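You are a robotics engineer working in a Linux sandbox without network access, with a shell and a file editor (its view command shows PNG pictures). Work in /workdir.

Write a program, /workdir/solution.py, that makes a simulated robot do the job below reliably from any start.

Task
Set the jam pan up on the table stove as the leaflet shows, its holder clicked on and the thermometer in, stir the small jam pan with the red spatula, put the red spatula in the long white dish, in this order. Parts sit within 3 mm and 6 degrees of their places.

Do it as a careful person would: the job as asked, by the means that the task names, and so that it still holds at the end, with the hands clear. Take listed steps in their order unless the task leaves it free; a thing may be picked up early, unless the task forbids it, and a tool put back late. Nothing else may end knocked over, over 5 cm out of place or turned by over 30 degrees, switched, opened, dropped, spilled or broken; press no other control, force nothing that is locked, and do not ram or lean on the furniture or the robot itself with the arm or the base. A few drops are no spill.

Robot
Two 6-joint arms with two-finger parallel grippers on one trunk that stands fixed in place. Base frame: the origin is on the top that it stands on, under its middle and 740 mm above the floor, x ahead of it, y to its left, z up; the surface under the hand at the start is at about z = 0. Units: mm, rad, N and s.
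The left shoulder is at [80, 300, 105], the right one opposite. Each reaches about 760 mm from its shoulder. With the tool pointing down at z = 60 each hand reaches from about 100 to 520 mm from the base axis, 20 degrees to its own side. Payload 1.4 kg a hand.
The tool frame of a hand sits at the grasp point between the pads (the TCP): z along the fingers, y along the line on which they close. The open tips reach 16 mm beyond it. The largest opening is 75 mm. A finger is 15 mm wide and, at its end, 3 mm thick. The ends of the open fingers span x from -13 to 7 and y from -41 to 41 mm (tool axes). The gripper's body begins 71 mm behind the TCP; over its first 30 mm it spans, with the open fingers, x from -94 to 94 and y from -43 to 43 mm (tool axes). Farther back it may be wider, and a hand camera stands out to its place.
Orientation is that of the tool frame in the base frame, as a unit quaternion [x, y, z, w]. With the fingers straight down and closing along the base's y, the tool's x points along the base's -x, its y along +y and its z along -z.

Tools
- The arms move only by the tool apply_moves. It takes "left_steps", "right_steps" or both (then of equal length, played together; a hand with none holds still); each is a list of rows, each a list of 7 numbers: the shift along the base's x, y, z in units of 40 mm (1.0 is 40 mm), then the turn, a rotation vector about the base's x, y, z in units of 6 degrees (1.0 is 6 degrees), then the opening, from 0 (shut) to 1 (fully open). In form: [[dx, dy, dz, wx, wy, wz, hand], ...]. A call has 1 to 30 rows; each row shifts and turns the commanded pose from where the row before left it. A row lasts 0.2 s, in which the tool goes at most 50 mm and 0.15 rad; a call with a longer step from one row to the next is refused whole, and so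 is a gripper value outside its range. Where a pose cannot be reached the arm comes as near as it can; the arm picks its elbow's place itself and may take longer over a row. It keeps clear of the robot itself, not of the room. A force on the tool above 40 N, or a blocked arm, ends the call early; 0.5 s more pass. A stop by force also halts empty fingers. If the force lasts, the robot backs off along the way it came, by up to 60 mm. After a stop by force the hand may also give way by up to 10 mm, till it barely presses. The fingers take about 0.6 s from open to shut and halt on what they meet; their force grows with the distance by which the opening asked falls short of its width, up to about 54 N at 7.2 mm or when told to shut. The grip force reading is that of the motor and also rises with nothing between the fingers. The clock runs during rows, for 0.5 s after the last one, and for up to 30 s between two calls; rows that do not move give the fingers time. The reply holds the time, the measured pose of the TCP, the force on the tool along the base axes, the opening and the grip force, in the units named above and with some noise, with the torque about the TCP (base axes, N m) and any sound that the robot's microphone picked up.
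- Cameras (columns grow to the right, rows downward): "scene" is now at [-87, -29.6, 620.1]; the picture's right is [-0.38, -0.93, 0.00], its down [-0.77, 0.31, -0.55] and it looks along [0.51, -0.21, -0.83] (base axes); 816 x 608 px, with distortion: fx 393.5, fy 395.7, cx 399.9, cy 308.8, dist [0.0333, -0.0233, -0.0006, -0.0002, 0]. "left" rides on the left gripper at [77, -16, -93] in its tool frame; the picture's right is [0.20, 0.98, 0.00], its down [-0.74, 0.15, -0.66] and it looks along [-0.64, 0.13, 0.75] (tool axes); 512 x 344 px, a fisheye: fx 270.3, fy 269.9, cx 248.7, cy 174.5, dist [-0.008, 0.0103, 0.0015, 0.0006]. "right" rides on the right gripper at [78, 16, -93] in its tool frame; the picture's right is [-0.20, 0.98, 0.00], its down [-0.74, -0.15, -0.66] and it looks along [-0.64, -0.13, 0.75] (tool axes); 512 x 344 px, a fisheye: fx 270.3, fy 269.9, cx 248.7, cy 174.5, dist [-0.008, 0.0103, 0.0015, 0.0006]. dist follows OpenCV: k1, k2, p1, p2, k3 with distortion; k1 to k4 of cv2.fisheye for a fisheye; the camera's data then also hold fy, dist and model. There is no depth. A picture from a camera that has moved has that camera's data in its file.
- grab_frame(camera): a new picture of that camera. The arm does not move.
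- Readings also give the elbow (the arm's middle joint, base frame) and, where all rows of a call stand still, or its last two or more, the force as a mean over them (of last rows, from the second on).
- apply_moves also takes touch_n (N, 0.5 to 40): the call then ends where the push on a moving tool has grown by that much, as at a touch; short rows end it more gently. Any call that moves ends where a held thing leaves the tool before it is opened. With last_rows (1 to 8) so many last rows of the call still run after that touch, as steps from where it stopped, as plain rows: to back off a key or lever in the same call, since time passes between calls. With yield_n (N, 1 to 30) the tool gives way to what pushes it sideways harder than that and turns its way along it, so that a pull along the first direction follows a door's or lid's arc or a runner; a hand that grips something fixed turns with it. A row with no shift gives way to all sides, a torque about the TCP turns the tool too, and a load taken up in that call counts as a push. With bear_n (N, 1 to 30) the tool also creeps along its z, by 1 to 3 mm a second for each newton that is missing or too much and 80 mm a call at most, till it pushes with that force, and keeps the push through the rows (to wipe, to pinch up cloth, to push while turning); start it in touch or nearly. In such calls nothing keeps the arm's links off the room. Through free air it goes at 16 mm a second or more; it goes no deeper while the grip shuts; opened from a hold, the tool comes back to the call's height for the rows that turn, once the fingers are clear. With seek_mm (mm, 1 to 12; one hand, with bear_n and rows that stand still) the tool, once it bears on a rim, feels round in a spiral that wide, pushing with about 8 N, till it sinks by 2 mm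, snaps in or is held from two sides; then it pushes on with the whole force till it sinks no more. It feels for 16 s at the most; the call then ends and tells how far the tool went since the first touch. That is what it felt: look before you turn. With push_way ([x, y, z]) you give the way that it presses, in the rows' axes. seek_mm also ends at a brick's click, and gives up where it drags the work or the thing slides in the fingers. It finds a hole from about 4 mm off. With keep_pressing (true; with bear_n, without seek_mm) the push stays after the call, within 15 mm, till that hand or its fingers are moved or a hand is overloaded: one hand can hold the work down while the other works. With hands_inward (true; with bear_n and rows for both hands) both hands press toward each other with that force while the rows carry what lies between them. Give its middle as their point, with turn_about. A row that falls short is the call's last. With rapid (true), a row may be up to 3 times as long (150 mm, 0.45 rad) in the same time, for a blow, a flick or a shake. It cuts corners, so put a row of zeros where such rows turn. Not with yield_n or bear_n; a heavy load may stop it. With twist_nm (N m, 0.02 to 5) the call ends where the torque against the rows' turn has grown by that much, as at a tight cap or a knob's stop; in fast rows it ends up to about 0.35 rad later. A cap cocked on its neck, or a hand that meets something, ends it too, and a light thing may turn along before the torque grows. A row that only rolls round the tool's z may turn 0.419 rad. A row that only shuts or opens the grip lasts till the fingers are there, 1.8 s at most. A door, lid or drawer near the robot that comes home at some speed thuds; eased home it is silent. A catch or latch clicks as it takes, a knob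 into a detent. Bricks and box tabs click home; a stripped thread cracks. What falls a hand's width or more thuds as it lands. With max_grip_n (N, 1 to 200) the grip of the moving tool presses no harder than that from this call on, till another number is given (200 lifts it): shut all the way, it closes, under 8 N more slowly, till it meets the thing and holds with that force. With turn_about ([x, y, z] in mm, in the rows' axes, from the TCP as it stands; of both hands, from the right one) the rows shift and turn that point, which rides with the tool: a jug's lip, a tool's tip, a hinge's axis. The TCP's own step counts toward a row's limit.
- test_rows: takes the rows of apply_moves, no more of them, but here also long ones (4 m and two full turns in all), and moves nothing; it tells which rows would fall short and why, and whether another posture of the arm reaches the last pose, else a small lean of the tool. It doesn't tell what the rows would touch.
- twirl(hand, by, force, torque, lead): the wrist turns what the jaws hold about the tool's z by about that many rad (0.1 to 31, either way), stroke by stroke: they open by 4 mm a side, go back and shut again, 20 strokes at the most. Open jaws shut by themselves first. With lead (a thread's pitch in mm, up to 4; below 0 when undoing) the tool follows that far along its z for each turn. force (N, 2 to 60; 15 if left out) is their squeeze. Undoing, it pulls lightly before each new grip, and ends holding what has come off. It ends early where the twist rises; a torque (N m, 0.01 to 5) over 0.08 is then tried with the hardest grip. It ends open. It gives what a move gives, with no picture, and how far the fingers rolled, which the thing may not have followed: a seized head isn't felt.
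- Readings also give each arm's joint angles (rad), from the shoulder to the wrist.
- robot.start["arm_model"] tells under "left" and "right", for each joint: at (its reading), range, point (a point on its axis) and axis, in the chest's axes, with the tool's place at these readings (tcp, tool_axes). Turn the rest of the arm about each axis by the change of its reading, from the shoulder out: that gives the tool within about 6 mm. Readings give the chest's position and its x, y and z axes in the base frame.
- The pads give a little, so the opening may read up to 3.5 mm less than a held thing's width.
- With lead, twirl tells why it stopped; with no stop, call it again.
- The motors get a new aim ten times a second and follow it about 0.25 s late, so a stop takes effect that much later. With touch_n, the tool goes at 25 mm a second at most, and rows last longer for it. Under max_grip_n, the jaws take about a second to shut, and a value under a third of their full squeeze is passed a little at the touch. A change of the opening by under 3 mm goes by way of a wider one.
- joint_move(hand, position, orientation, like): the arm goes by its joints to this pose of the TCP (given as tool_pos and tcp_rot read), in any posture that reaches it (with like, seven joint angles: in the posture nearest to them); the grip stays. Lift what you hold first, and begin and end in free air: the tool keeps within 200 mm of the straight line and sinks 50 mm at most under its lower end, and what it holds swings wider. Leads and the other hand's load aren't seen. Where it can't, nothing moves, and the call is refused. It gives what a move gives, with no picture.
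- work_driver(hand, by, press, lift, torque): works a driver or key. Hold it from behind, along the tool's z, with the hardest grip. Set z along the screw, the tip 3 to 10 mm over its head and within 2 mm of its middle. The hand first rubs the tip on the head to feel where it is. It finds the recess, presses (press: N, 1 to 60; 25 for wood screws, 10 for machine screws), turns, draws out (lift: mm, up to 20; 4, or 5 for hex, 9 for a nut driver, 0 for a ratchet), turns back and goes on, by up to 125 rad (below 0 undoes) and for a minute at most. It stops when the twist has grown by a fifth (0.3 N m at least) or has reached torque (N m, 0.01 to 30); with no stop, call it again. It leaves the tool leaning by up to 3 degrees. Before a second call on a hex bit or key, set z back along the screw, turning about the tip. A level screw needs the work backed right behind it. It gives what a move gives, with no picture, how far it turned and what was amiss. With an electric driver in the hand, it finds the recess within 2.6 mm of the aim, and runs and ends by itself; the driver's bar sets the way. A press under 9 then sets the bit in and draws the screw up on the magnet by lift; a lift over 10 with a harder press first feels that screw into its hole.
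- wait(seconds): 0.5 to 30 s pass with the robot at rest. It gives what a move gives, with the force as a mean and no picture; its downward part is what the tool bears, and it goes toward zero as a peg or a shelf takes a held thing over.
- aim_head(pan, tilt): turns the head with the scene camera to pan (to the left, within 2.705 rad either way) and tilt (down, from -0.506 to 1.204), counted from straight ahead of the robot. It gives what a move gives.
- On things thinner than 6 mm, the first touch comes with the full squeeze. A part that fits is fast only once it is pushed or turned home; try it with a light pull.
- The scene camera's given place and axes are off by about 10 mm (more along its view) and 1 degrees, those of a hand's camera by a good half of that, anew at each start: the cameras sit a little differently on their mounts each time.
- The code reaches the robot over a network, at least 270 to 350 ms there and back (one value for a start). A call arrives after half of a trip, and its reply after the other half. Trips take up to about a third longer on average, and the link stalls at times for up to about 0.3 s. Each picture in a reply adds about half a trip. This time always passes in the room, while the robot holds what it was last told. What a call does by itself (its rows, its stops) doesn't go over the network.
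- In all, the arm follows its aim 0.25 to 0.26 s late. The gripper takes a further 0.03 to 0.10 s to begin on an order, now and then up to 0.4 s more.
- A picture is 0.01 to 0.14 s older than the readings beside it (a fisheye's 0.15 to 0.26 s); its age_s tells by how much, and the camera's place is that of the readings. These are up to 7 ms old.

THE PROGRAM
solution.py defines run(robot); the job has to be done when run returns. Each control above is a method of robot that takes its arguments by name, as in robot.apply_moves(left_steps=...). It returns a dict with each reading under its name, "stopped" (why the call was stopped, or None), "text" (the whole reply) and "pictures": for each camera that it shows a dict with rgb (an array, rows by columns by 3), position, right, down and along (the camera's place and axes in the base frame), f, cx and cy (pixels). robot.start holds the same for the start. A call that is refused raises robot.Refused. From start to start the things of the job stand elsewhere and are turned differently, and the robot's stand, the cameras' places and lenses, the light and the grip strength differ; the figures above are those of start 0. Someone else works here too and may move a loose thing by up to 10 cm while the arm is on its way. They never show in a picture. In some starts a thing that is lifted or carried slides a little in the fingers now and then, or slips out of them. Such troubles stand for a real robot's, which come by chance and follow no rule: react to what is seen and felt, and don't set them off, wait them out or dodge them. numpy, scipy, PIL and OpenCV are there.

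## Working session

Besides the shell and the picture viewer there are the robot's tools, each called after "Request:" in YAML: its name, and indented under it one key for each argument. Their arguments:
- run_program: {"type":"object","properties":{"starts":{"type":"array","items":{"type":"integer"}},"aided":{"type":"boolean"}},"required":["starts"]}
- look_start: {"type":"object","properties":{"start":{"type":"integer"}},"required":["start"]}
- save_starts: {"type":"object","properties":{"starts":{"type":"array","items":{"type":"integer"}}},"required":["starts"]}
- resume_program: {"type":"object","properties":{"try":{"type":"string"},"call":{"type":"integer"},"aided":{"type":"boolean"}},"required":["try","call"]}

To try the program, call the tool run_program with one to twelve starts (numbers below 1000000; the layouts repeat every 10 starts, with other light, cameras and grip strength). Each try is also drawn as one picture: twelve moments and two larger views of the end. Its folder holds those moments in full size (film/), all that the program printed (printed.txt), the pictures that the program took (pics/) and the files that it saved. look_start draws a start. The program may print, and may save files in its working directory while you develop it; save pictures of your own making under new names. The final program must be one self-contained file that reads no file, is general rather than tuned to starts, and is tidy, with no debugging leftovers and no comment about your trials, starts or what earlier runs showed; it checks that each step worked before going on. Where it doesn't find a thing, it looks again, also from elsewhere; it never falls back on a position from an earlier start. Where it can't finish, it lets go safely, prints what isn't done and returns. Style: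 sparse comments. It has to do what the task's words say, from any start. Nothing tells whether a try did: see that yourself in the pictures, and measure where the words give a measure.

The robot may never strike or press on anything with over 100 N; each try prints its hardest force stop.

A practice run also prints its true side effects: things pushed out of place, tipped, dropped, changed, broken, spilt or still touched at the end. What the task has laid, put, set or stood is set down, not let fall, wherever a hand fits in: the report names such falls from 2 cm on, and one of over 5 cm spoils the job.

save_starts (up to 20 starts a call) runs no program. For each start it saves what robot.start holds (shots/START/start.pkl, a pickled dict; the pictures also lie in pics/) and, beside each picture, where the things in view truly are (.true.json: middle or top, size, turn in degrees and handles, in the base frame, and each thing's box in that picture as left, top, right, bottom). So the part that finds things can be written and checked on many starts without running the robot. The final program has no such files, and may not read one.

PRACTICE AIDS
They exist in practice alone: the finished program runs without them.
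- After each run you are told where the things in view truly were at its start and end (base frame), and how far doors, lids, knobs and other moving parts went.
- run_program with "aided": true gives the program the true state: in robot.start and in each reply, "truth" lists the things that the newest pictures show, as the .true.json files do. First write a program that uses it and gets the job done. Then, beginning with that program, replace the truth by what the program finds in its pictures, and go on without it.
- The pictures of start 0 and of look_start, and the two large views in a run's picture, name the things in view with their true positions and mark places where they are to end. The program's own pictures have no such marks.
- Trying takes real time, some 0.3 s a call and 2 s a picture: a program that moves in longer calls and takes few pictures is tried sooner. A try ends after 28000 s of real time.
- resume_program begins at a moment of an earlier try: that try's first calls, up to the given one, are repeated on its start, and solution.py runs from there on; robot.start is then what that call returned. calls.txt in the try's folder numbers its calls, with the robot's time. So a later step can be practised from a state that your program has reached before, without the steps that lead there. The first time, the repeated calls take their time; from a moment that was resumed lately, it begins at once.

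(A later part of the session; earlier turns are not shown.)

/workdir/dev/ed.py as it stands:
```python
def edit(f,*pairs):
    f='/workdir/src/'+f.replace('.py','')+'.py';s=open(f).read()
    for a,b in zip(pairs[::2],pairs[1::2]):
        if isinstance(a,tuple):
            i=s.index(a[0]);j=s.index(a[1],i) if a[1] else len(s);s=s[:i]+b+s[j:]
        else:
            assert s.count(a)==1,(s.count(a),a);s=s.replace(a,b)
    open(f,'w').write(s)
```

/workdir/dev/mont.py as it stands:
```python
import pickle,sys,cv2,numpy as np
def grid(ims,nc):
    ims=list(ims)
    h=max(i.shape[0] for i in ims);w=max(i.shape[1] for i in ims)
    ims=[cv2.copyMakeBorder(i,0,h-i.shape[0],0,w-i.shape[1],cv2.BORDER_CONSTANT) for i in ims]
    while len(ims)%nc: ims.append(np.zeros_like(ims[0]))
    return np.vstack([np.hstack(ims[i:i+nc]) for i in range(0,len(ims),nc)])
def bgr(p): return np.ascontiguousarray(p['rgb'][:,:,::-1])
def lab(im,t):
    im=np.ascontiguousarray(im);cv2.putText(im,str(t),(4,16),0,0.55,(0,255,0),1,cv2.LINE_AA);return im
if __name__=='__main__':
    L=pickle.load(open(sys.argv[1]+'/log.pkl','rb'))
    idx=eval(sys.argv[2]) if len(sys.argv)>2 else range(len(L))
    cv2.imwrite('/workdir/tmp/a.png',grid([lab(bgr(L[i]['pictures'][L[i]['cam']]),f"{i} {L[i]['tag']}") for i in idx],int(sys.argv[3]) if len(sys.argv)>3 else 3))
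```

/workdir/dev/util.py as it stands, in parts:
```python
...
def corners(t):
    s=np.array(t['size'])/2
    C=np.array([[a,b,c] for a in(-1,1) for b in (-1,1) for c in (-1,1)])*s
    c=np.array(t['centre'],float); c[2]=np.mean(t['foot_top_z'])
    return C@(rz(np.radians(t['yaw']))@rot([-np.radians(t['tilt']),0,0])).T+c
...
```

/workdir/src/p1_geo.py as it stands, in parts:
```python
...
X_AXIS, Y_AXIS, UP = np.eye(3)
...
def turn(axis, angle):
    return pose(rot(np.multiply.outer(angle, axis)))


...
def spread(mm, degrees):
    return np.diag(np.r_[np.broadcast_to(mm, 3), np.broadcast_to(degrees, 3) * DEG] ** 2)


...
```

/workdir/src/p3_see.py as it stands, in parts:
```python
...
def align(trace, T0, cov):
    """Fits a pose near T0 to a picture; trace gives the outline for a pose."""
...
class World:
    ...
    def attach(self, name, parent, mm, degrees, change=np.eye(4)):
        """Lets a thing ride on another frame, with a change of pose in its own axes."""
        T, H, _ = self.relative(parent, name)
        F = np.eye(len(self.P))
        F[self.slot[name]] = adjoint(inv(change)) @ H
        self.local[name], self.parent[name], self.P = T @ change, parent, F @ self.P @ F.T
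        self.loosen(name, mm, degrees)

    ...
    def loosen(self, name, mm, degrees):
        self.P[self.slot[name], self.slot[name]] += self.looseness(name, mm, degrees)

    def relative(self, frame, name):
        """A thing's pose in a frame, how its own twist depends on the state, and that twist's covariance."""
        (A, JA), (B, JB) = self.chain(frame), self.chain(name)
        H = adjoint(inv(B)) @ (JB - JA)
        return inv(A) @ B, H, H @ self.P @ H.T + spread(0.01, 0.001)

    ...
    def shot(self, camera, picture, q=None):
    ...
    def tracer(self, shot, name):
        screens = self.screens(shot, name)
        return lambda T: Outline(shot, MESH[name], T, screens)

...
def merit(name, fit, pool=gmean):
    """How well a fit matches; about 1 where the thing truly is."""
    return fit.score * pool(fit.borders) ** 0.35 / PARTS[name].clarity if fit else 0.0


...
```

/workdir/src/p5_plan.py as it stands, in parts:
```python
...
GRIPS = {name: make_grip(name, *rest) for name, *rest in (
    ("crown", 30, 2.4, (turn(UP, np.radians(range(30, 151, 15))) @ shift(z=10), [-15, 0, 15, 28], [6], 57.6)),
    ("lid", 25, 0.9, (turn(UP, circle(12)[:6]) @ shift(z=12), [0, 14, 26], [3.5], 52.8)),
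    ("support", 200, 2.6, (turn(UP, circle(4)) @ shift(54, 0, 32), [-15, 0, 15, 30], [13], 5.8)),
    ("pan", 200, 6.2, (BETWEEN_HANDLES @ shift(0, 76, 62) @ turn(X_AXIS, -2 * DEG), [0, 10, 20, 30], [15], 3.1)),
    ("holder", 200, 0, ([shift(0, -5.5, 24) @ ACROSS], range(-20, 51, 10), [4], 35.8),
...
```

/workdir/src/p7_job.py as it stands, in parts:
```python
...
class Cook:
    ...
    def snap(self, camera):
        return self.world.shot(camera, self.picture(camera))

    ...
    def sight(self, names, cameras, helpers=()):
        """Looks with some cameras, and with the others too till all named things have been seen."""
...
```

```bash
cd /workdir; tail -n +331 src/p7_job.py
```

```text
                lowest = error[2] - 1.5
            else:
                drift -= 0.4 * error[:2].clip(-2.5, 2.5)
            arm.glide(shift(z=rise - error[2]) @ world[hand], 0.3, False)
            if blocked:
                size_up(3)
        else:
            raise Trouble(f"the {name} does not go down into its place")
        if base == "pan":
            self.click(arm, target(seat.heights[-1]))
        world.attach(name, base, 0.7, 1)
        self.release(hand)
        look([name])

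    def click(self, arm, T):
        """Presses harder and harder till the holder snaps on, and a little inward, so that the pan doesn't tip."""
        world, start = self.world, self.world[arm.hand]
        inward, lean = -world["pan"][:2, 1], np.zeros(2)
        for newtons in (5, 8, 10, 12, 14, 16, 18, 21, 24):
            if not world.clicked:
                arm.bearing = -newtons
                arm.glide(shift(*lean + 0.12 * newtons * inward) @ T, free=False)
                lean += 0.7 * (start - world[arm.hand])[:2, 3]
        arm.bearing = -2
        arm.glide(shift(z=-2) @ start, free=False)
        if not world.clicked:
            arm.bearing = 0
            arm.glide(shift(z=20) @ start, free=False)
            raise Trouble("the holder does not click on")

    def place(self, name):
        """The nearest of the poses in which a part sits right."""
        world, seat = self.world, SEATS[name]
        return min(world[seat.base] @ seat.poses, key=lambda T: norm(T - world[name]))

    def misfit(self, name, place):
        """How far a thing's middle is from that of its place, and how it is turned against it, in the base's axes."""
        return np.r_[self.world.middle(name) - xf(place, MESH[name].middle)[0], six(self.world[name] @ inv(place))[3:]]

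    def seated(self, name, leeway=0.0):
        """Whether a part is in its place; one that lies flat there is known to have the place's height."""
        world, seat = self.world, SEATS[name]
        if world.parent[name] != seat.base or name == "holder" and not world.clicked:
            return False
        error = self.misfit(name, self.place(name))
        if seat.base in ("pan", "holder"):
            return norm(error[:3]) < (6.5 if name == "thermometer" else 4.5) + leeway and norm(error[3:]) < 6 * DEG
        if abs(error[2]) > 3.5 or norm(error[3:5]) * MESH[name].radius > 3:
            return False
        world.correct(seat.base, name, inv(world[seat.base]) @ self.place(name), np.diag([0, 0, 5, 1e5, 1e5, 0]))
        error = self.misfit(name, self.place(name))
        below = ("stove", "support") if name == "pan" else [seat.base]
        aside = max(norm((world[name] - world[other])[:2, 3]) for other in below)
        return aside < (2.1 if name == "pan" else 2.5) + leeway and (name == "lid" or abs(error[5]) < 4 * DEG)

    def inspect(self, name):
        """Measures a seated part from several sides; gives the things that were seen."""
        world, seen = self.world, set()
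        spot, distance = world.middle(name) + 15 * UP, 130 + 1.3 * MESH[name].radius
        hands = sorted((hand for hand in SIDE if not world.riders(hand)), key=lambda hand: -SIDE[hand] * spot[1])
        names = [name, SEATS[name].base, *LANDMARKS, *world.riders(name)]
        world.loosen(name, 2 if name == "pan" else 1, 1)
        for hand, count in zip(hands, (2, 1)):
            seen |= self.look(self.sides(hand, spot, distance, count=count), names)
        return seen | self.look(["scene"], names)

    def bring(self, name, goal, afterwards=None):
        """Takes a thing and changes grasps till a goal is in reach; gives the hand and the goal's index."""
        for _ in range(12):
            if name == "holder" and self.reversal_votes > 0:
                self.world.attach(name, self.world.parent[name], 1, 2, REVERSAL)
                self.reversal_votes *= -1
            kind, hand, k, place = self.planner.plan(name, goal(), afterwards)
            if kind == "finish":
                return hand, k
            if kind == "take":
                self.take(name, hand, k)
            elif kind == "rest":
                self.put(name, hand, Seat(None, [place], (12, -3), 4, (10, 12)), 0)
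            else:
                self.approach(hand, place @ inv(self.world.local[name]))
                self.take(name, OTHER[hand], k)
        raise Trouble(f"the {name} does not come into the right grasp")

    def fit(self, name):
        world, seat = self.world, SEATS[name]
        if name == "pan":
            seat = seat._replace(poses=shift(*world.local["support"][:2, 3] / 2) @ seat.poses)
        if not self.seated(name):
            sweep = lifted(0, seat.heights[0] + 10)
            hand, k = self.bring(name, lambda: Places(world[seat.base] @ seat.poses, 0, sweep))
            self.put(name, hand, seat, k)
        if not self.seated(name) and name not in self.inspect(name):
            raise Lost(name)
        if not self.seated(name):
            raise Trouble(f"the {name} does not sit right")

    def check_pan(self, leeway=0.0):
        self.inspect("pan")
        if not self.seated("pan", leeway):
            self.fit("pan")
            self.inspect("pan")
            self.fit("pan")
        if not self.world.clicked:
            self.fit("holder")

    def in_dish(self):
        return Places(self.world["dish"] @ LAID, 0.15 * (LAID_HEIGHTS - 10), lifted(0, 30))

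    def stir(self):
        world, skin = self.world, MESH["spatula"].skin
        costs, sweep = 6 * UPRIGHT[:, 0, 1] ** 2, np.r_[ROUND[::3], lifted(90)]
        hand, k = self.bring("spatula", lambda: Places(world["pan"] @ UPRIGHT, costs, sweep), self.in_dish())
        arm = self.arms[hand]

        def tool(offset):
            return world["pan"] @ offset @ UPRIGHT[k] @ inv(world.local["spatula"])

        def ring():
            return self.planner.within_limits(hand, world.reach(hand, tool(ROUND))[0])

        def look():
            self.sight(["spatula", "pan"], [OTHER[hand], "scene"], ["stove"])

        self.approach(hand, tool(shift(z=90)))
        world.loosen("spatula", 1, 1)
        spot, across = world.middle("pan") + 100 * UP, world["spatula"][:3, :2] @ [0.7, 0.7]
        for _ in self.sides(OTHER[hand], spot, 220, across, other_postures=ring()[::4]):
            look()
        self.steer(hand, lambda: tool(shift(z=70)), look, xf(world.local["spatula"], skin[skin[:, 2] < 10]), 3)
        arm.glide(tool(shift()), free=False)
        arm.follow(np.tile(ring(), (8, 1)), 0.3, False)
        arm.glide(tool(shift()), free=False)
        arm.glide(tool(shift(z=90)))
        cameras = chain(["scene"], self.sides(OTHER[hand], world.middle("pan"), 220, count=3))
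        if not any(jam_is_plain(world, self.snap(camera)) for camera in cameras):
            raise Trouble("the sugar is not stirred in")

    def lay(self):
        world = self.world
        if not self.lies_in_dish():
            hand, k = self.bring("spatula", self.in_dish)
            self.put("spatula", hand, Seat("dish", LAID, (18, 0), 3, (8, 10)), k)
        blade = xf(world["spatula"], 40 * UP)[0]
        hand = min(SIDE, key=lambda hand: norm(world[hand][:3, 3] - blade))
        if all(red_in_dish(world, self.snap(camera)) < 1700 for camera in self.sides(hand, blade, 200, count=4)):
            world.drop("spatula")
            raise Lost("spatula")

    def lies_in_dish(self):
        ends = xf(inv(self.world["dish"]) @ self.world["spatula"], MESH["spatula"].middle * [[0.1], [1.9]])
        return not self.world.holder_of("spatula") and (np.abs(ends) < [140, 40, 45]).all()

    def withdraw(self):
        for hand in SIDE:
            self.travel(hand, self.planner.refuge(hand))

    def let_go(self, hand):
        """Sets down what a hand holds: at a free place or where it lay at first, else on what is under it."""
        world, planner = self.world, self.planner
        name = world.riders(hand)[0]
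        places = Places(np.r_[[planner.first[name]], planner.table_stops(name).poses], 0, lifted(0, 30))
        costs = planner.grasp_costs(hand, name, places, inv(world.local[name])[None])
        if np.isfinite(costs.min()):
            with suppress(Trouble):
                self.put(name, hand, Seat(None, places.poses, (20, -2), 3, (20, 20)), costs.argmin())
        if world.riders(hand):
            steps = lifted(*range(0, -400, -4))
            room = planner.clearance(xf_balls(steps @ world[hand], planner.carried(hand)), world.riders(hand))
            self.arms[hand].glide(steps[np.argmax(room < 3)] @ world[hand], free=False)
            world.attach(name, None, 3, 3)
            self.release(hand)


def run(robot):
    cook = Cook(robot)
    steps = [("find the parts", cook.survey)]
    for name, seat in SEATS.items():
        steps.append((f"seat the {name}", partial(cook.fit, name)))
        if seat.base in ("pan", "holder"):
            steps.append((f"check the pan under the {name}", cook.check_pan))
    steps += [("stir the jam", cook.stir), ("put the spatula in the dish", cook.lay),
              ("check the end state", partial(cook.check_pan, 0.5)), ("take the hands away", cook.withdraw)]
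    for i, (_, step) in enumerate(steps):
        try:
            cook.persist(step)
        except Exception as trouble:
            for hand in SIDE:
                if cook.world.riders(hand):
                    with suppress(Trouble):
                        cook.let_go(hand)
            print(f"Stopped because {trouble}. Not done: {', '.join(words for words, _ in steps[i:])}.")
            return
    print("Done: the stove is set up, the jam is stirred and the spatula lies in the dish.")
```

```bash
cd /workdir; cat src/p3_see.py
```

```text
# Pictures

# Middle and width of each paint in log lightness and in Lab chroma over lightness.
PAINTS = {
    "black": ([3.1, 0.03, 0.11], [0.6, 0.2, 0.28]), "brass": ([3.9, 0.13, 0.67], [1.0, 0.24, 0.18]),
    "cream": ([4.15, -0.01, 0.18], [0.9, 0.1, 0.15]), "purple": ([3.95, 0.14, -0.02], [0.8, 0.11, 0.22]),
    "red": ([3.8, 0.76, 0.52], [0.9, 0.33, 0.28]), "steel": ([4.1, 0.02, 0.09], [0.8, 0.11, 0.18]),
    "white": ([4.35, 0.0, 0.12], [0.65, 0.09, 0.15])}
Fit = namedtuple("Fit", "T information score borders count share cover centre")


def tone(lab):
    light = np.maximum(lab[..., :1], 0) + 16
    return np.concatenate([np.log(light), lab[..., 1:] / light], -1)


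def likeness(tones, middle, width):
    return 1 / (1 + np.sum(((tones - np.float32(middle)) / np.float32(width)) ** 2, -1) ** 2)


def white_balance(pictures):
    """Gains that bring the brightest pale spots of a camera's pictures to a standard off-white."""
    rgb = np.concatenate([cv2.blur(np.float32(picture["rgb"]), (3, 3))[::3, ::3].reshape(-1, 3)
                          for picture in pictures])
    rgb = rgb[(rgb.max(1) < 250) & (rgb.min(1) > 0.62 * rgb.max(1))]
    return np.array([0.74, 0.72, 0.66]) / np.median(rgb[rgb[:, 1] >= np.percentile(rgb[:, 1], 92)], axis=0)


def behind(P, tris):
    """Which points a closed mesh hides; both are given in the camera's frame."""
    a, b, c = tris[:, 0], tris[:, 1], tris[:, 2]
    out = np.zeros(len(P), bool)
    rays = unit(tris.reshape(-1, 3))
    axis = unit(rays.min(0) + rays.max(0))
    widest = (rays @ axis).min()
    near = unit(P) @ axis >= (widest if widest > 0 else -1)
    if near.any():
        volume = np.sum(a * np.cross(b, c), 1)
        k = volume < -1e-3
        Q = np.float32(P[near] - 0.6 * unit(P[near]))
        u, v, w = (Q @ np.float32(np.cross(m[k], n[k]) / volume[k, None]).T for m, n in ((b, c), (c, a), (a, b)))
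        out[near] = ((u >= 0) & (v >= 0) & (w >= 0) & (u + v + w > 1)).any(1)
    return out


def camera_pose(picture):
    axes = np.array([picture["right"], picture["down"], picture["along"]], float).T
    return pose(Rotation.from_matrix(axes).as_matrix(), picture["position"])


class Shot:
    """One picture with its lens, and what of the robot stands in its view."""

    def __init__(self, camera, picture, gains):
        self.camera, self.T, self.q = camera, camera_pose(picture), {}
        rgb = np.float32(picture["rgb"] * gains).clip(0, 1)
        self.lab = cv2.GaussianBlur(cv2.cvtColor(rgb, cv2.COLOR_RGB2Lab), (0, 0), 0.6)
        self.f = np.array([picture["f"], picture.get("fy", picture["f"])], float)
        self.c = np.array([picture["cx"], picture["cy"]], float)
        self.k = np.r_[np.asarray(picture.get("dist", []), float), np.zeros(5)][:5]
        self.fisheye = picture.get("model") == "fisheye"
        self.size = np.array(self.lab.shape[1::-1])
        self.gripper = np.zeros(self.lab.shape[:2], np.uint8)
        self.robot_tris, self.balls = [], np.zeros((0, 4))

    def lens(self, P):
        k = self.k
        if self.fisheye:
            r = np.hypot(P[..., 0], P[..., 1]) + 1e-9
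            t = np.arctan2(r, P[..., 2])
            s = np.minimum(t, 1.3) ** 2
            u = P[..., :2] * (t * (1 + s * (k[0] + s * (k[1] + s * (k[2] + s * k[3])))) / r)[..., None]
        else:
            x, y = (P[..., i] / np.maximum(P[..., 2], 1e-3) for i in (0, 1))
            s = np.minimum(x * x + y * y, 2.5)
            g = 1 + s * (k[0] + s * (k[1] + s * k[4]))
            u = np.stack([x * g + 2 * k[2] * x * y + k[3] * (s + 2 * x * x),
                          y * g + 2 * k[3] * x * y + k[2] * (s + 2 * y * y)], -1)
        return u * self.f + self.c

    def inside(self, P, border=4):
        uv = self.lens(P)
        ok = (P[..., 2] > 20) & (uv > border).all(-1) & (uv < self.size - 1 - border).all(-1)
        return ok & (norm(uv - self.c, axis=-1) < (284 - border if self.fisheye else 1.4 * self.f[0]))

    def under_gripper(self, uv):
        u, v = np.moveaxis(np.clip(np.rint(uv), 0, self.size - 1).astype(int), -1, 0)
        return self.gripper[v, u] > 0

    def under_arm(self, P):
        centres, radii = self.balls[:, :3], self.balls[:, 3] + 6
        along = unit(P) @ centres.T
        return ((np.sum(centres ** 2, 1) - along ** 2 < radii ** 2) & (along > radii)
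                & (along < norm(P, axis=-1, keepdims=True))).any(-1)


class Outline:
    """The visible edge points of a mesh at the pose T in the camera's frame."""

    def __init__(self, shot, mesh, T, screens=(), most=500, near=False):
        P, D, N, paints = mesh.edge_points(inv(T)[:3, 3], 2.5 / shot.f[0], most)
        Q = xf(T, P)
        k = np.flatnonzero(~behind(Q, xf(T, mesh.tris)))
        facing = paints[k]
        k = k[shot.inside(Q[k])]
        k = k[~shot.under_arm(Q[k])]
        k = k[~(shot.under_gripper(shot.lens(Q[k])) & ((paints[k] == "black") | (norm(Q[k], axis=1) > 140)))]
        for tris in screens:
            k = k[~behind(Q[k], tris)]
        self.shot, self.count, self.share = shot, len(k), len(k) / max(len(facing), 1)
        self.coats = [paints[k] == coat for coat in mesh.coats]
        self.cover = min(np.sum(paints[k] == coat) / max(np.sum(facing == coat), 1) for coat in mesh.coats)
        self.P, self.paints, self.rim, self.range = P[k], paints[k], N[k].any(1), norm(Q[k], axis=1)
        self.uv = shot.lens(Q[k])
        slope = np.stack([(shot.lens(Q[k] + 0.01 * axis) - self.uv) / 0.01 for axis in T[:3, :3].T], -1)
        along = unit(np.einsum("ijk,ik->ij", slope, D[k]))
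        normal = along[:, ::-1] * [-1, 1]
        g = np.einsum("ij,ijk->ik", normal, slope)
        outward = np.where(np.sum(g * N[k], 1) < 0, -1, 1)[:, None]
        self.along, self.normal, self.J = along, normal * outward, np.c_[g, np.cross(self.P, g)] * outward

    def scan(self, reach):
        """Contrast, likeness to the wanted edge and lightness at each half pixel across each point."""
        at = self.uv[:, None] + np.arange(-reach - 2, reach + 2.1, 0.5)[:, None] * self.normal[:, None]
        a, b, c = (cv2.remap(self.shot.lab, np.float32(at + side * self.along[:, None]), None, cv2.INTER_CUBIC,
                             borderMode=cv2.BORDER_REPLICATE) for side in (-1.2, 0, 1.2))
        lab, askew = (a + b + c) / 3, np.sum((a - c)[:, 4:-4] ** 2, 2)
        contrast = norm(lab[:, 6:-2] + lab[:, 5:-3] - lab[:, 3:-5] - lab[:, 2:-6], axis=2) / 3
        like = self.likeness(lab)
        within, without = like[:, :-8], like[:, 8:]
        match = np.where(self.rim[:, None], within * (1 - 0.4 * without), np.maximum(within, without))
        contrast[self.shot.under_gripper(at[:, 4:-4]) & (self.range[:, None] > 140)] = 0
        return contrast, contrast ** 2 / (contrast ** 2 + askew + 2.5) * (0.3 + 0.7 * match), lab[..., 0]

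    def borders(self):
        """How clearly each main paint ends at the silhouette."""
        at = self.uv[:, None] + np.array([-3, -2, -1, 2.5, 4])[:, None] * self.normal[:, None]
        like = self.likeness(cv2.remap(self.shot.lab, np.float32(at), None, cv2.INTER_LINEAR))
        step = (like[:, :3].max(1) - like[:, 3:].mean(1)).clip(0.03)
        return [step[k].mean() for k in self.rim & self.coats if k.sum() > 0.06 * self.rim.sum()] or [0.03]

    def likeness(self, lab):
        return likeness(tone(lab), *np.moveaxis(np.array([PAINTS[paint] for paint in self.paints])[:, None], 2, 0))

    def offsets(self, width):
        """How far the best nearby edge lies from each point, in pixels, and how good it is."""
        contrast, quality, light = self.scan(5)
        steps = np.arange(-4.5, 4.6, 0.5)
        a, b, c = contrast[:, :-2], contrast[:, 1:-1], contrast[:, 2:]
        quality = quality[:, 1:-1] * ((b >= a) & (b > c))
        best = np.argmax(quality * b ** 0.3 * np.exp(-0.5 * (steps / width) ** 2), 1)
        a, b, c, quality = (v[np.arange(self.count), best] for v in (a, b, c, quality))
        within, without = (light[np.arange(self.count), best + k] + 16 for k in (1, 9))
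        bleed = 0.4 * self.shot.fisheye * (within - without) / (within + without)
        return steps[best] + np.clip(0.25 * (a - c) / np.minimum(a - 2 * b + c, -1e-6), -0.3, 0.3) - bleed, quality


def search(outline, scatter, penalty):
    """The twist, drawn from about scatter, that lays an outline best on the picture's edges."""
    root = np.linalg.cholesky(scatter)
    reach = int(min(3 * norm(outline.J @ root) / outline.count ** 0.5 + 3, 70))
    quality = outline.scan(reach)[1]
    keep = np.arange(0, outline.count, 1 + outline.count // 200)
    quality, J = quality[keep], outline.J[keep]
    mean, rows = np.zeros(6), np.arange(len(keep))[:, None]
    for _ in range(6):
        blur = max(0.5 * norm(J @ root) / len(keep) ** 0.5, 0.5)
        soft = gaussian_filter1d(maximum_filter1d(quality, 2 * int(blur) + 1), blur)
        soft[:, [0, -1]] = soft.mean(1, keepdims=True)
        x = mean + RANDOM.normal(size=(900, 6)) @ root.T
        columns = np.clip(2 * (J @ x.T + reach) + 0.5, 0, 4 * reach).astype(int)
        best = x[np.argsort(penalty(x) - soft[rows, columns].mean(0))[:40]]
        mean, root = best.mean(0), np.linalg.cholesky(1.2 * np.cov(best.T) + 1e-6 * scatter)
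    return mean


def align(trace, T0, cov):
    """Fits a pose near T0 to a picture; trace gives the outline for a pose."""
    T, scatter, prior = T0, cov, np.linalg.inv(cov)
    outline = trace(T)
    while outline.count >= 12 and np.sum(outline.J @ scatter * outline.J) > outline.count:
        x0 = six(inv(T0) @ T)
        T = T @ twist(search(outline, scatter, lambda x: 0.002 * np.sum((x + x0) @ prior * (x + x0), 1)))
        outline, scatter = trace(T), scatter * 0.12
    for width in (2.0, 1.2):
        if outline.count < 12:
            return None
        r, quality = outline.offsets(width)
        sigma = np.hypot(0.4, 0.3 * outline.shot.f[0] / outline.range)
        x0, x = six(inv(T0) @ T), np.zeros(6)
        for _ in range(4):
            agree = 1 / (1 + ((r - outline.J @ x) / (width * sigma)) ** 2)
            weight = quality * agree / sigma ** 2 * 1.2 / outline.count ** 0.5
            information = outline.J.T @ (outline.J * weight[:, None])
            x = np.linalg.solve(information + prior, outline.J.T @ (weight * r) - prior @ x0)
        score = np.mean(quality * np.exp(-0.5 * ((r - outline.J @ x) / (2 * sigma)) ** 2))
        T = T @ twist(x)
        fit = Fit(T, information, score, outline.borders(), outline.count, outline.share, outline.cover,
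                  outline.P.mean(0))
        outline = trace(T) if width > 1.5 else outline
    return fit


# What the robot believes

class World:
    """A tree of frames (cameras, arms, things) whose errors share one Kalman filter."""

    def __init__(self, start):
        names = ["scene camera", *MESH]
        names += [hand + part for hand in SIDE for part in ("", " base", " joints", " sag", " camera")]
        self.slot = {name: slice(6 * i, 6 * i + 6) for i, name in enumerate(names)}
        self.P = np.zeros((6 * len(names),) * 2)
        self.local, self.parent, self.values = {}, {}, {}
        self.q, self.link_q, self.opening, self.force, self.gains = {}, {}, {}, {}, {}
        self.clicked, self.fallen = False, set()
        self.put("scene camera", camera_pose(start["pictures"]["scene"]), spread([8, 8, 14], 0.8))
        for hand in SIDE:
            self.q[hand] = self.link_q[hand] = read_joints(start, hand)
            self.opening[hand] = start[hand + "_opening"]
            for part, mean, deviation in ((" joints", [0, 0.5, 0.5, 0, 0, 0], [0.45, 0.7, 0.7, 2.6, 1.8, 2.6]),
                                          (" sag", [0, 0.04, 0, 0.3, 0.7, 0.5], [0.01, 0.04, 0.04, 0.2, 0.2, 0.3])):
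                self.values[hand + part] = np.radians(mean)
                self.P[self.slot[hand + part], self.slot[hand + part]] = np.diag(np.radians(deviation) ** 2)
            self.put(hand + " base", turn(Y_AXIS, -DEG), spread([11, 3.5, 3], [0.25, 0.5, 0.05]))
            self.put(hand, np.eye(4), TOOL_NOISE, hand + " base")
            self.put(hand + " camera", MOUNT[hand], spread([4, 4, 8], 0.5), hand)

    def put(self, name, local, cov, parent=None):
        s = self.slot[name]
        self.local[name], self.parent[name] = local, parent
        self.P[s], self.P[:, s] = 0, 0
        self.P[s, s] = cov

    def chain(self, name):
        """A frame's pose, and how its twist in the base frame depends on the filter's state."""
        if name is None:
            return np.eye(4), np.zeros((6, len(self.P)))
        T, J = self.chain(self.parent[name])
        if name in SIDE:
            frames = link_frames(name, self.posture(name))
            J[:, self.slot[name + " joints"]] = adjoint(T) @ joint_twists(name, frames)
            J[:, self.slot[name + " sag"]] = J[:, self.slot[name + " joints"]] * own_load(name, self.q[name])
            T = T @ frames[-1] @ TOOL_OFFSET
        T = T @ self.local[name]
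        J[:, self.slot[name]] = adjoint(T)
        return T, J

    def __getitem__(self, name):
        if name in SIDE:
            return self.tool(name, self.posture(name))
        return self[self.parent[name]] @ self.local[name] if name else np.eye(4)

    def bend(self, hand, q):
        """How far the joints truly stand beyond their readings."""
        return self.values[hand + " joints"] + self.values[hand + " sag"] * own_load(hand, q)

    def posture(self, hand):
        return self.link_q[hand] + self.bend(hand, self.q[hand])

    def tool(self, hand, q):
        return self.local[hand + " base"] @ fk(hand, q) @ TOOL_OFFSET @ self.local[hand]

    def reach(self, hand, T):
        """Postures for true tool poses, and their least distance to a limit (below 0: out of reach)."""
        q, room = ik(hand, inv(self.local[hand + " base"]) @ T @ inv(TOOL_OFFSET @ self.local[hand]))
        motors = q - self.values[hand + " joints"]
        return q, np.minimum(np.minimum(motors - Q_LOW, Q_HIGH - motors).min(-1), room / 100)

    def balls(self, hand, q, carried=np.zeros((0, 4))):
        return xf_balls(self.local[hand + " base"], arm_balls(hand, q, carried))

    def read(self, reply):
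        for hand in SIDE:
            self.moved(hand, read_joints(reply, hand))
            self.opening[hand], self.force[hand] = reply[hand + "_opening"], np.array(reply[hand + "_force"])
        for sound in re.findall(r"\b(snap|pop)\b", reply["text"]):
            self.clicked = sound == "snap"

    def moved(self, hand, q):
        s, keep = self.slot[hand], np.exp(-np.abs(q - self.q[hand]).max() / 0.5)
        self.q[hand], self.link_q[hand] = q, np.clip(self.link_q[hand], q - BACKLASH, q + BACKLASH)
        self.local[hand] = twist(keep * six(self.local[hand]))
        self.P[s] *= keep
        self.P[:, s] *= keep
        self.P[s, s] += (1 - keep ** 2) * TOOL_NOISE

    def things(self):
        return [name for name in MESH if name in self.local]

    def holder_of(self, name):
        return self.parent[name] if self.parent[name] in SIDE else None

    def riders(self, frame):
        """The things that move with a frame."""
        direct = [name for name in self.things() if self.parent[name] == frame]
        return direct + [name for child in direct for name in self.riders(child)]

    def middle(self, name):
        return xf(self[name], MESH[name].middle)[0]

    def neighbours(self, name):
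        return [other for other in self.things() if other != name and not self.parent[other]
                and norm(self.middle(other) - self.middle(name)) < MESH[other].radius + MESH[name].radius]

    def looseness(self, name, mm, degrees):
        """A thing's own covariance for sliding on what it stands on, or between the fingers."""
        if self.parent[name] in SIDE:
            A, cov = adjoint(inv(self.local[name])), spread([mm, 0.3 * mm, mm], [0.5 * degrees, degrees, 0.5 * degrees])
        else:
            A = adjoint(inv(self[name]) @ pose(p=self.middle(name)))
            height, tilt = np.minimum((7, 7) if name in self.fallen else PARTS[name].slack, (mm, degrees))
            cov = spread([mm, mm, height], [tilt, tilt, degrees])
        return A @ cov @ A.T

    def enter(self, name, T, mm, degrees, parent=None):
        self.put(name, inv(self[parent]) @ T, 0, parent)
        self.loosen(name, mm, degrees)

    def attach(self, name, parent, mm, degrees, change=np.eye(4)):
        """Lets a thing ride on another frame, with a change of pose in its own axes."""
        T, H, _ = self.relative(parent, name)
        F = np.eye(len(self.P))
        F[self.slot[name]] = adjoint(inv(change)) @ H
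        self.local[name], self.parent[name], self.P = T @ change, parent, F @ self.P @ F.T
        self.loosen(name, mm, degrees)

    def drop(self, name):
        self.attach(name, None, 0, 0)
        self.fallen.add(name)

    def loosen(self, name, mm, degrees):
        self.P[self.slot[name], self.slot[name]] += self.looseness(name, mm, degrees)

    def relative(self, frame, name):
        """A thing's pose in a frame, how its own twist depends on the state, and that twist's covariance."""
        (A, JA), (B, JB) = self.chain(frame), self.chain(name)
        H = adjoint(inv(B)) @ (JB - JA)
        return inv(A) @ B, H, H @ self.P @ H.T + spread(0.01, 0.001)

    def believe(self, shot, name, fit):
        """Takes in a fit, allowing for its bias along and across the line of sight."""
        ray, bias = (fit.centre if name in LONG else MESH[name].middle) - inv(fit.T)[:3, 3], spread(0, 0.15)
        bias[:3, :3] = 0.013 ** 2 * np.outer(ray, ray) + 0.0008 ** 2 * (ray @ ray) * np.eye(3)
        if name in LONG:
            axis, unseen = unit(np.cross(ray, UP)), 1.1 - fit.share
            for mode in (np.r_[0.08 * ray, 0, 0, 0], 0.2 * np.r_[np.cross(fit.centre, axis), axis]):
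                bias += unseen ** 2 * np.outer(mode, mode)
        self.correct(shot.camera, name, fit.T, np.linalg.solve(np.eye(6) + fit.information @ bias, fit.information))

    def correct(self, frame, name, measured, information):
        for _ in range(3):
            T, H, S = self.relative(frame, name)
            error = six(inv(T) @ measured)
            weight = np.linalg.solve(np.eye(6) + information @ S, information)
            if error @ weight @ error < 30:
                break
            self.loosen(name, max(norm(error[:3]), 1), max(norm(error[3:]) / DEG, 1))
        gain = self.P @ H.T @ weight
        self.P -= gain @ H @ self.P
        self.P = (self.P + self.P.T) / 2
        step = gain @ error
        for key in self.local:
            self.local[key] = self.local[key] @ twist(step[self.slot[key]])
        for key in self.values:
            self.values[key] = self.values[key] + step[self.slot[key]]

    def square_up(self, name):
        """A long thing that is held by its flat sides lies parallel to the pads."""
        roll = np.arcsin(self.local[name][1, 0] * np.sign(self.local[name][1, 1]) * 0.999)
        if abs(roll) < 0.5:
            self.correct(self.parent[name], name, self.local[name] @ turn(UP, -roll), np.diag([0, 0, 0, 0, 0, 1500]))

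    def fingers(self, hand):
        return {side: shift(0, side * self.opening[hand] / 2) for side in FINGERS}

    def find_mount(self, hand, pictures):
        """Measures where a hand's camera sits from the outline of its open fingers."""
        mesh = Mesh(*((xf(T, FINGERS[side].tris.reshape(-1, 3)), np.arange(FINGERS[side].tris.size // 3).reshape(-1, 3),
                       "black") for side, T in self.fingers(hand).items()))
        mesh.sharp[:] = False
        cuff, A = Mesh(box(-80, 8, -70, 70, -130, -44, "black")), adjoint(MOUNT[hand])
        fits = [align(lambda T: Outline(shot, mesh, T, [xf(T, cuff.tris)], 900), inv(MOUNT[hand]),
                      A @ spread([4, 4, 8], 0.4) @ A.T)
                for shot in 2 * [Shot(hand, picture, self.gains[hand]) for picture in pictures]]
        fit = max(filter(None, fits), key=lambda fit: fit.score)
        self.put(hand + " camera", inv(fit.T), spread(0.25, 0.08), hand)

    def shot(self, camera, picture, q=None):
        shot = Shot(camera + " camera", picture, self.gains[camera])
        shot.q = dict(q or self.q)
        self.recall(shot)
        view = inv(shot.T)
        for hand in SIDE:
            tool = view @ self[hand]
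            tris = [xf(tool @ T, FINGERS[side].tris) for side, T in self.fingers(hand).items()]
            shot.robot_tris += tris
            balls = xf_balls(view, self.balls(hand, self.posture(hand)))
            shot.balls = np.r_[shot.balls, balls[:10] if hand == camera else balls]
            if hand == camera:
                for corners in np.concatenate(tris + [xf(tool, PALM.tris)]):
                    rim = np.concatenate(np.linspace(corners, np.roll(corners, -1, 0), 8, axis=1))
                    if (rim[:, 2] > 5).any():
                        cv2.fillPoly(shot.gripper, [np.int32(np.rint(shot.lens(rim[rim[:, 2] > 5])))], 1)
                shot.gripper = cv2.dilate(shot.gripper, np.ones((7, 7), np.uint8))
        return shot

    def recall(self, shot):
        """Goes back to the arms' postures of an earlier picture."""
        for hand in SIDE:
            self.moved(hand, shot.q[hand])
        shot.T = self[shot.camera]
        return shot

    def screens(self, shot, name):
        view = inv(shot.T)
        return shot.robot_tris + [xf(view @ self[other], MESH[other].tris) for other in self.things() if other != name]

    def tracer(self, shot, name):
        screens = self.screens(shot, name)
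        return lambda T: Outline(shot, MESH[name], T, screens)

    def measure(self, shot, name, wide=True):
        T, _, S = self.relative(shot.camera, name)
        trace = self.tracer(shot, name)
        fit = align(trace, T, 2 * S + self.looseness(name, 0.7, 0.7))
        hand = self.holder_of(name)
        snug = self.parent[name] in ("pan", "holder") or hand and (
            MESH[name].radius < 50 or name in LONG and shot.camera.startswith(hand))
        if wide and not snug and fit and fit.share > 0.3 and merit(name, fit) < 0.95:
            other = align(trace, T, 2 * S + self.looseness(name, 7, 5))
            if merit(name, other) > max(merit(name, fit) + 0.13, 0.55) and other.share > 0.3:
                return other
        return fit

    def observe(self, shot, names=None):
        """Corrects the beliefs by a picture, beginning with what shows best; gives the fits that were believed."""
        names, seen = [name for name in dict.fromkeys(names or MESH) if name in self.local], {}
        for name in filter(self.holder_of, set(names) & set(LONG)):
            self.square_up(name)
        fits = {name: self.measure(shot, name) for name in names}
        order = sorted((name for name in names if fits[name]), key=lambda name: -evidence(name, fits[name]))
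        for name in order:
            fit = self.measure(shot, name) if seen else fits[name]
            T, _, S = self.relative(shot.camera, name)
            doubt = np.trace(S[:3, :3]) ** 0.5
            least, share = (0.4, 0.25) if self.holder_of(name) else (np.interp(doubt, (3, 6), (0.42, 0.55)), 0.45)
            if merit(name, fit) > least and fit.share > min(0.15 + 2 * doubt / MESH[name].radius, share):
                self.loosen(name, 0.1, 0.1)
                self.believe(shot, name, fit)
                seen[name], shot.T = fit, self[shot.camera]
        return seen


def merit(name, fit, pool=gmean):
    """How well a fit matches; about 1 where the thing truly is."""
    return fit.score * pool(fit.borders) ** 0.35 / PARTS[name].clarity if fit else 0.0


def evidence(name, fit):
    return (merit(name, fit) - 0.5) * (fit.count * fit.share) ** 0.5
```

```bash
cd /workdir; cat src/p4_find.py; cat dev/t5.py; cat dev/mk.py; cat dev/e.py | head -30
```

```text
# Finding things

CELL, GRAIN = 50, 2.5
TABLE = GRAIN * np.dstack(np.indices((9 * CELL, 16 * CELL))) - [100, 1125]
REVERSAL = shift(z=28.4) @ turn(Y_AXIS, PI)


def ground(world, point, name):
    """The height of what a thing at a point would lie on."""
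    if name in ("stove", "dish"):
        return 0.0
    for other, top in (("stove", PLATE), ("dish", DISH_FLOOR)):
        if other in world.local and (np.abs(xf(inv(world[other]), point)[0]) < MESH[other].corners.max(0))[:2].all():
            return top
    return BOARD


def edge_maps(shot, height, paints):
    """Seen from straight above: how well each spot passes for the border of a paint, in each of 16 directions."""
    Q = xf(inv(shot.T), np.dstack([TABLE, np.full(TABLE.shape[:2], height)])[2::5, 2::5])
    size = TABLE.shape[1::-1]
    uv = shot.lens(Q)
    blind = ~shot.inside(Q) | shot.under_arm(Q) | shot.under_gripper(uv)
    blind = cv2.resize(np.uint8(blind), size, interpolation=cv2.INTER_NEAREST) > 0
    lab = cv2.remap(shot.lab, cv2.resize(np.float32(uv), size), None, cv2.INTER_LINEAR)
    contrast = cv2.morphologyEx(lab, cv2.MORPH_GRADIENT, np.ones((3, 3))) ** 2 @ np.ones(3, np.float32)
    contrast /= contrast + 30
    tones, maps = tone(lab), []
    for paint in paints:
        like = likeness(tones, *PAINTS[paint])
        down, across = (cv2.Sobel(like, -1, dx, 1 - dx, ksize=5) / 44 * contrast for dx in (0, 1))
        for a in circle(16):
            step = -np.cos(a) * down - np.sin(a) * across - np.abs(np.sin(a) * down - np.cos(a) * across) * 0.5
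            step = cv2.blur(cv2.dilate(np.sqrt(np.float32(step).clip(0, 1)), np.ones((3, 3))), (3, 3))
            maps.append(np.where(blind, 60, 255 * step).astype(np.uint8))
    return np.array(maps)


def guesses(world, shot, name, near):
    """Scored poses at which a thing's silhouette fits a picture."""
    mesh, eye, pad = MESH[name], shot.T[:3, 3], 2 * CELL
    paints = np.unique(mesh.paints)
    base = ground(world, np.zeros(3) if near is None else near, name)
    lying = [shift(z=PARTS[name].stand) @ rests(name)[0], *(shift(z=-2) @ rests(name) if name in world.fallen else [])]
    height = base + xf(lying[0], mesh.middle)[0, 2]
    maps = np.pad(edge_maps(shot, height, paints), ((0, 0), (pad, pad), (pad, pad)))
    windows = np.lib.stride_tricks.sliding_window_view(maps, (CELL, CELL), (1, 2))
    span = 2 * PI / PARTS[name].symmetry
    turns = np.concatenate([turn(UP, np.arange(0, span, 7 / mesh.radius)) @ T for T in lying])
    turns[:, :2, 3] -= xf(turns, mesh.middle[None])[:, 0, :2]
    found = []
    for i, j in product(range(CELL, 7 * CELL, CELL), range(2 * CELL, 14 * CELL, CELL)):
        centre = np.r_[TABLE[i + CELL // 2, j + CELL // 2], base]
        if near is not None and norm((centre - near)[:2]) > 230:
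            continue
        if unit(eye - centre)[2] < 0.3 or not shot.inside(xf(inv(shot.T), centre), -40)[0]:
            continue
        for T in shift(*centre) @ turns:
            P, D, N, paint = mesh.edge_points(xf(inv(T), eye)[0], 0.004, 110)
            rim = N.any(1)
            rays, D, N = xf(T, P[rim]) - eye, D[rim] @ T[:3, :3].T, N[rim] @ T[:3, :3].T
            at = (eye[:2] + rays[:, :2] * (height - eye[2]) / rays[:, 2:] - centre[:2]) / GRAIN
            at = np.rint(at).clip(-pad, pad).astype(int) + [i + pad, j + pad]
            out = np.cross(rays, D)
            out *= np.sign(np.sum(out * N, 1))[:, None]
            way = np.rint(np.arctan2(out[:, 1], out[:, 0]) * 8 / PI).astype(int) % 16
            score = windows[16 * np.searchsorted(paints, paint[rim]) + way, at[:, 0], at[:, 1]].sum(0, np.uint16)
            best = np.array(np.unravel_index(score.argmax(), score.shape))
            found.append((score.max() / rim.sum(), shift(*(best - CELL // 2) * GRAIN) @ T))
    found = sorted(found, key=lambda item: -item[0])[:40]
    rays = [xf(T, mesh.middle)[0] - eye for _, T in found]
    return [(score, shot, shift(*ray * (ground(world, eye + ray, name) - base) / ray[2]) @ T)
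            for (score, T), ray in zip(found, rays)]


def agreement(world, shots, name, T):
    """How well some pictures agree on a thing near a pose; with the refined pose and the best picture and fit."""
    trial, views = deepcopy(world), []
    trial.enter(name, T, 7, 300 / MESH[name].radius)
    for shot in shots:
        fit = trial.measure(trial.recall(shot), name, False)
        if fit:
            views.append((merit(name, fit, min), fit.cover ** 2, shot, fit))
            if merit(name, fit, min) > 0.6 and fit.cover > 0.3:
                trial.believe(shot, name, fit)
    total = sum(m * w for m, w, *_ in views) / (sum(w for _, w, *_ in views) + 0.2)
    return total, trial[name], *max(views, key=lambda view: view[0] * view[1], default=[])[2:]


def locate(world, shots, name, near=None, hunches=()):
    """Looks for a thing at some poses and all over some pictures, and enters it where they agree; tells how well."""
    skin, radius, fallen = MESH[name].skin, MESH[name].radius, name in world.fallen
    found = [guess for shot in shots for guess in guesses(world, world.recall(shot), name, near)]
    others = set(world.things()) - {name, "pan", "dish", *world.riders(name)}
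    tried, verdicts = [], [agreement(world, shots, name, T) for T in hunches]
    for _, shot, T in sorted(found, key=lambda guess: -guess[0]):
        if (any(apart(T, K, skin) < 0.3 * radius for K in tried)
                or any(np.mean(gap_to(other, xf(inv(world[other]) @ T, skin)) < 0) > 0.1 for other in others)):
            continue
        tried.append(T)
        verdicts.append(agreement(world, dict.fromkeys([shot, *shots]), name, T))
        certain = verdicts[-1][0] > 0.95 and name not in LONG and not fallen
        if certain or len(tried) > (30 if fallen else 10):
            break
    score, T, shot, fit = max((verdict for verdict in verdicts if verdict[0] > 0.66),
                              key=lambda verdict: verdict[0], default=(0, None, None, None))
    if score:
        world.enter(name, T, 15, 600 / radius)
        world.believe(world.recall(shot), name, fit)
    world.recall(shots[-1])
    return score


def colours(world, shot, name, spots, screens=()):
    """The colours of spots on a thing; NaN where they are hidden."""
    Q = xf(world.relative(shot.camera, name)[0], spots)
    uv = np.float32(shot.lens(Q))
    hidden = ~shot.inside(Q) | shot.under_arm(Q) | shot.under_gripper(uv)
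    for tris in screens:
        hidden |= behind(Q, tris)
    return np.where(hidden[:, None], np.nan, cv2.remap(shot.lab, uv[None], None, cv2.INTER_LINEAR)[0])


def red_in_dish(world, shot):
    """How many square millimetres of the dish's inside show red."""
    spots = np.array(list(product(range(-135, 136, 5), range(-40, 41, 5), [8])))
    return 25 * np.sum(likeness(tone(colours(world, shot, "dish", spots)), *PAINTS["red"]) > 0.4)


def jam_is_plain(world, shot):
    """Whether the jam is in view and shows no more sugar."""
    spots = np.array([(x, y, 25) for x, y in product(range(-36, 37, 3), repeat=2) if np.hypot(x, y) < 38])
    redness = tone(colours(world, shot, "pan", spots, world.screens(shot, None)))[:, 1]
    return np.mean(redness > 0.7) > max(0.87 * np.isfinite(redness).mean(), 0.35)


def crown_rim(world, shot, count, asides):
    """The colour of the crown's top at so many places round its edge."""
    spots = np.concatenate(xf(turn(UP, circle(count)), np.array(list(product(asides, (-23, -24, -25), [16.3])))))
    return colours(world, shot, "crown", spots, world.screens(shot, "crown")).reshape(count, -1, 3).mean(1)


def ridges(ring, reach):
    """How much each colour of a ring stands out from those on both sides of it."""
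    heights = np.sum((ring - np.roll(ring, reach, 0)) * (ring - np.roll(ring, -reach, 0)), 1)
    return gaussian_filter1d(np.nan_to_num(heights).clip(0) ** 0.5, 1, mode="wrap")


def crown_twist(world, shot):
    """By its slots and its notch: how far the crown has rolled from where it is believed to be."""
    ring, turns = crown_rim(world, shot, 360, [0]), np.arange(-17, 18)[:, None]
    slots = ridges(ring, 4)[turns + np.arange(30, 331, 15)].mean(1)
    if np.isfinite(ring).mean() < 0.6 or slots.max() < 2 * slots.mean():
        return 0.0
    steps = np.nan_to_num(norm(np.roll(ring, 2, 0) - np.roll(ring, -2, 0), axis=1))
    notch = steps[turns + [-14, 14]].mean(1) - 2 * steps[turns + np.r_[-24:-18, 19:25]].mean(1)
    return DEG * turns[np.argmax((slots + notch / 5) * (1 - (turns[:, 0] / 30) ** 2)), 0]


def turn_votes(world, shot, name):
    """How much a picture speaks for each of the turns in which a thing's body looks the same."""
    if name == "crown":
        return ridges(crown_rim(world, shot, 72, np.linspace(-4.5, 4.5, 13)), 5)
    T, screens, votes = world.relative(shot.camera, name)[0], world.screens(shot, name), []
    for spin in turn(UP, circle(PARTS[name].symmetry)):
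        outline = Outline(shot, MESH[name], T @ spin, screens, 2500)
        marked = np.isin(outline.paints, ["white", "black", "red"])
        r, quality = outline.offsets(1.5) if marked.any() else np.zeros((2, outline.count))
        votes.append(np.sum((quality * np.exp(-0.5 * (r / 1.3) ** 2) - 0.25)[marked]))
    return np.array(votes)


def reversal_vote(world, shot):
    """How much better the holder fits a picture when taken for upside down."""
    T, trace = world.relative(shot.camera, "holder")[0], world.tracer(shot, "holder")
    fits = [align(trace, guess, spread(1.5, 2)) for guess in (T @ REVERSAL, T)]
    return merit("holder", fits[0]) - merit("holder", fits[1]) if all(fits) else 0.0


def review(world, shots, names, former=None):
    """Refines things by pictures, and tells by knob, ribs and notch which way stove, pan and crown face."""
    votes = {}
    for shot in shots:
        for name in {"stove", "pan", "crown"} & set(world.observe(world.recall(shot), names)):
            votes[name] = votes.get(name, 0) + turn_votes(world, shot, name)
    for name, tally in votes.items():
        spins = circle(len(tally))
        if name in (former or {}):
            tally = tally + 2 * np.cos(heading(world[name]) + spins - heading(former[name]))
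        world.attach(name, world.parent[name], 0, 3 * (name == "crown"), turn(UP, spins[tally.argmax()]))


from lib import *
n='thermometer'
for i in (123,126,127,128,130,131,132,134,135,136,138,139,140,141,143,145,150,152):
    W,sh,o=replay('037_start184',i);T,_,S=W.relative(sh.camera,n);tr=W.tracer(sh,n)
    fits=[align(tr,T@turn(UP,r*DEG),2*S+W.looseness(n,1.5,1)) for r in range(-30,31,10)]
    print(i,o['cam'],np.array([merit(n,f) for f in fits]),np.array([six(inv(T)@f.T)[5]/DEG if f else 0 for f in fits]).round(),'sd %.1f'%(S[5,5]**.5/DEG))
"""mk.py [stop=NAME] [resume=RUN:NAME] | final"""
import sys,glob
src=''.join(open(f).read() for f in sorted(glob.glob('/workdir/src/p*.py')))
a=dict(x.split('=') for x in sys.argv[1:] if '=' in x)
if 'final' not in sys.argv:
    order=['crown','lid','support','pan','holder','thermometer','stir','lay']
    res,skip=None,[]
    if 'resume' in a:
        r,n=a['resume'].split(':');res=f'/workdir/runs/{r}/state_{n}.pkl';skip=order[:order.index(n)]
        import pickle;print('call',pickle.load(open(res,'rb'))[3])
    src+=open('/workdir/dev/tail.py').read()+f"STOP={a.get('stop')!r}\nRESUME={res!r}\nSKIP={skip!r}\n"
    if 'drops' in a: a['extra']='x_drop.py';src+='DROPS=%r\n'%[(x.split(':')[0],int(x.split(':')[1])) for x in a['drops'].split(',')]
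    if 'extra' in a: src+=open('/workdir/dev/'+a['extra']).read()
compile(src,'s','exec');open('/workdir/solution.py','w').write(src);print(src.count('\n'),'lines')
from ed import edit
edit('p5_plan',
('''            tightness = np.where(''','''        return costs + np.reshape'''),
'''            strain = 0.12 / margin[ok].clip(0.015) + 5 / (gap.clip(-1) + 2) - (gap + 1).clip(None, 0)
            costs[ok] = np.where(gap > -1 - 1.5 * self.variety, strain, np.inf)
''')
```

```bash
cd /workdir/dev; cat lib.py | head -30; cat > t6.py <<'E'
from lib import *
print({n:len(g.grasps) for n,g in GRIPS.items()})
E
python t6.py
cat > e.py <<'E'
from ed import edit
edit('p1_geo',
'''(25, y * 0.4, -116, 12), (0, y * 0.2, -120, 12)], float)''',
'''(25, y * 0.4, -116, 12), (0, y * 0.2, -120, 12), (-87, -38, -66, 8), (-87, 38, -66, 8)], float)''')
edit('p4_find',
'''def review(world''',
'''def head_roll(world, shot):
    """How the thermometer is rolled where the fingers hold its head by two corners."""
    T, trace = world.relative(shot.camera, "thermometer")[0], world.tracer(shot, "thermometer")
    rolls = turn(UP, np.radians([-18, 18]))
    return max(rolls, key=lambda roll: merit("thermometer", align(trace, T @ roll, spread(1.5, 2))))


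def review(world''')
edit('p7_job',
'''        world.loosen(name, 1, 2)
        self.sight([name], [hand])

    def feel_down''',
'''        if name == "thermometer" and world.opening[hand] > CORNERWISE:
            world.attach(name, hand, 0, 4, head_roll(world, self.snap(hand)))
        world.loosen(name, 1, 2)
        self.sight([name], [hand])

    def feel_down''',
'''UPRIGHT = shift''','''CORNERWISE = 30.8
UPRIGHT = shift''')
E
python e.py; python t6.py; cat s.sh; ls ../runs | tail -30
```

```text
import os
os.environ['OMP_NUM_THREADS']='1';os.environ['OPENBLAS_NUM_THREADS']='1'
import glob,pickle,sys,time,json
for f in sorted(glob.glob('/workdir/src/p*.py')): exec(compile(open(f).read(),f,'exec'))
from mont import grid,bgr,lab as label
cv2.setNumThreads(1)
np.set_printoptions(precision=2,suppress=True,linewidth=190)
TRUE={'stove':('table stove',[0,-6,35.5]),'crown':('brass burner crown',[0,0,8]),'lid':('small burner lid',[0,0,8]),'support':('pan support',[0,0,21.5]),
   'pan':('small jam pan',[0,3.2,37.5]),'holder':('thermometer holder',[0,0,16]),'thermometer':('sugar thermometer',[0,0,102.5]),'spatula':('red spatula',[0,0,125]),
   'tool board':('tool board',[0,0,20]),'pan board':('pan board',[0,0,5]),'dish':('stove dish',[0,0,4])}
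def truth_poses(tr):
    tr={t['name']:t for t in tr};out={}
    for n,(name,c) in TRUE.items():
        if name not in tr: continue
        t=tr[name]
        if n=='dish': out[n]=shift(*t['top'][:2])@turn(UP,t['yaw']*DEG);continue
        p=np.array(t['centre'],float);p[2]=np.mean(t['foot_top_z'])
        R=rot([0,0,(t['yaw']+45*(n=='support'))*DEG])@rot([t['tilt']*DEG*(1 if n=='holder' else -1),0,0])
        out[n]=pose(R,p-R@c)
    return out
def sixd(T): return six(T)*[1,1,1,1/DEG,1/DEG,1/DEG]
def rgb_of(shot): return (255*np.clip(cv2.cvtColor(shot.lab,cv2.COLOR_Lab2BGR),0,1)**.7).astype(np.uint8)
def overlay(W,shot,k=2,names=None):
    im=cv2.resize(rgb_of(shot),None,fx=k,fy=k,interpolation=cv2.INTER_CUBIC)
    for n in names or W.things():
        o=W.tracer(shot,n)(W.relative(shot.camera,n)[0])
        for u in (o.uv+.5)*k-.5: cv2.circle(im,tuple((u*16).astype(int)),8,(0,255,0),-1,cv2.LINE_AA,4)
    return im
def closeup(shot,T,o,P,rad,size=380):
    X=xf(T,np.array([P],float))[0];uv=shot.lens(X);r=rad*shot.f[0]/norm(X)
{'crown': 72, 'lid': 36, 'support': 32, 'pan': 72, 'holder': 114, 'thermometer': 394, 'spatula': 164}
{'crown': 72, 'lid': 36, 'support': 32, 'pan': 72, 'holder': 114, 'thermometer': 394, 'spatula': 164}
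#!/bin/bash
# s.sh run-prefix : condensed logs
for d in /workdir/runs/$1*; do echo "== $(basename $d)"; grep -E "${2:-SEATED|TROUBLE|FOUND|TEXT|Error|Stopped|Done|END|line [0-9]}" $d/printed.txt | grep -v "heard: snap\|None hardest" | sed "s/.*out of reach.*/out of reach/; s/(right hand): the held thing.*/SLIP/; s/(left hand): the held thing.*/SLIP/; s/ Not done.*//" | sed 's/  */ /g; s/\[ /[/g; s/\.\([] ]\)/\1/g; s/\.0\([],]\)/\1/g; s/np.int64//; s/SEATED //; s/^\([0-9]*\) [0-9]* /\1 /' | uniq | cut -c1-170; done
031_start160
031_start161
031_start162
031_start163
031_start164
031_start165
031_start166
031_start167
031_start168
031_start169
032_start170
032_start171
032_start172
032_start173
032_start174
032_start175
032_start176
032_start177
032_start178
032_start179
033_start177
034_start177
035_start177
036_start177
037_start180
037_start181
037_start183
037_start184
037_start186
037_start189
```

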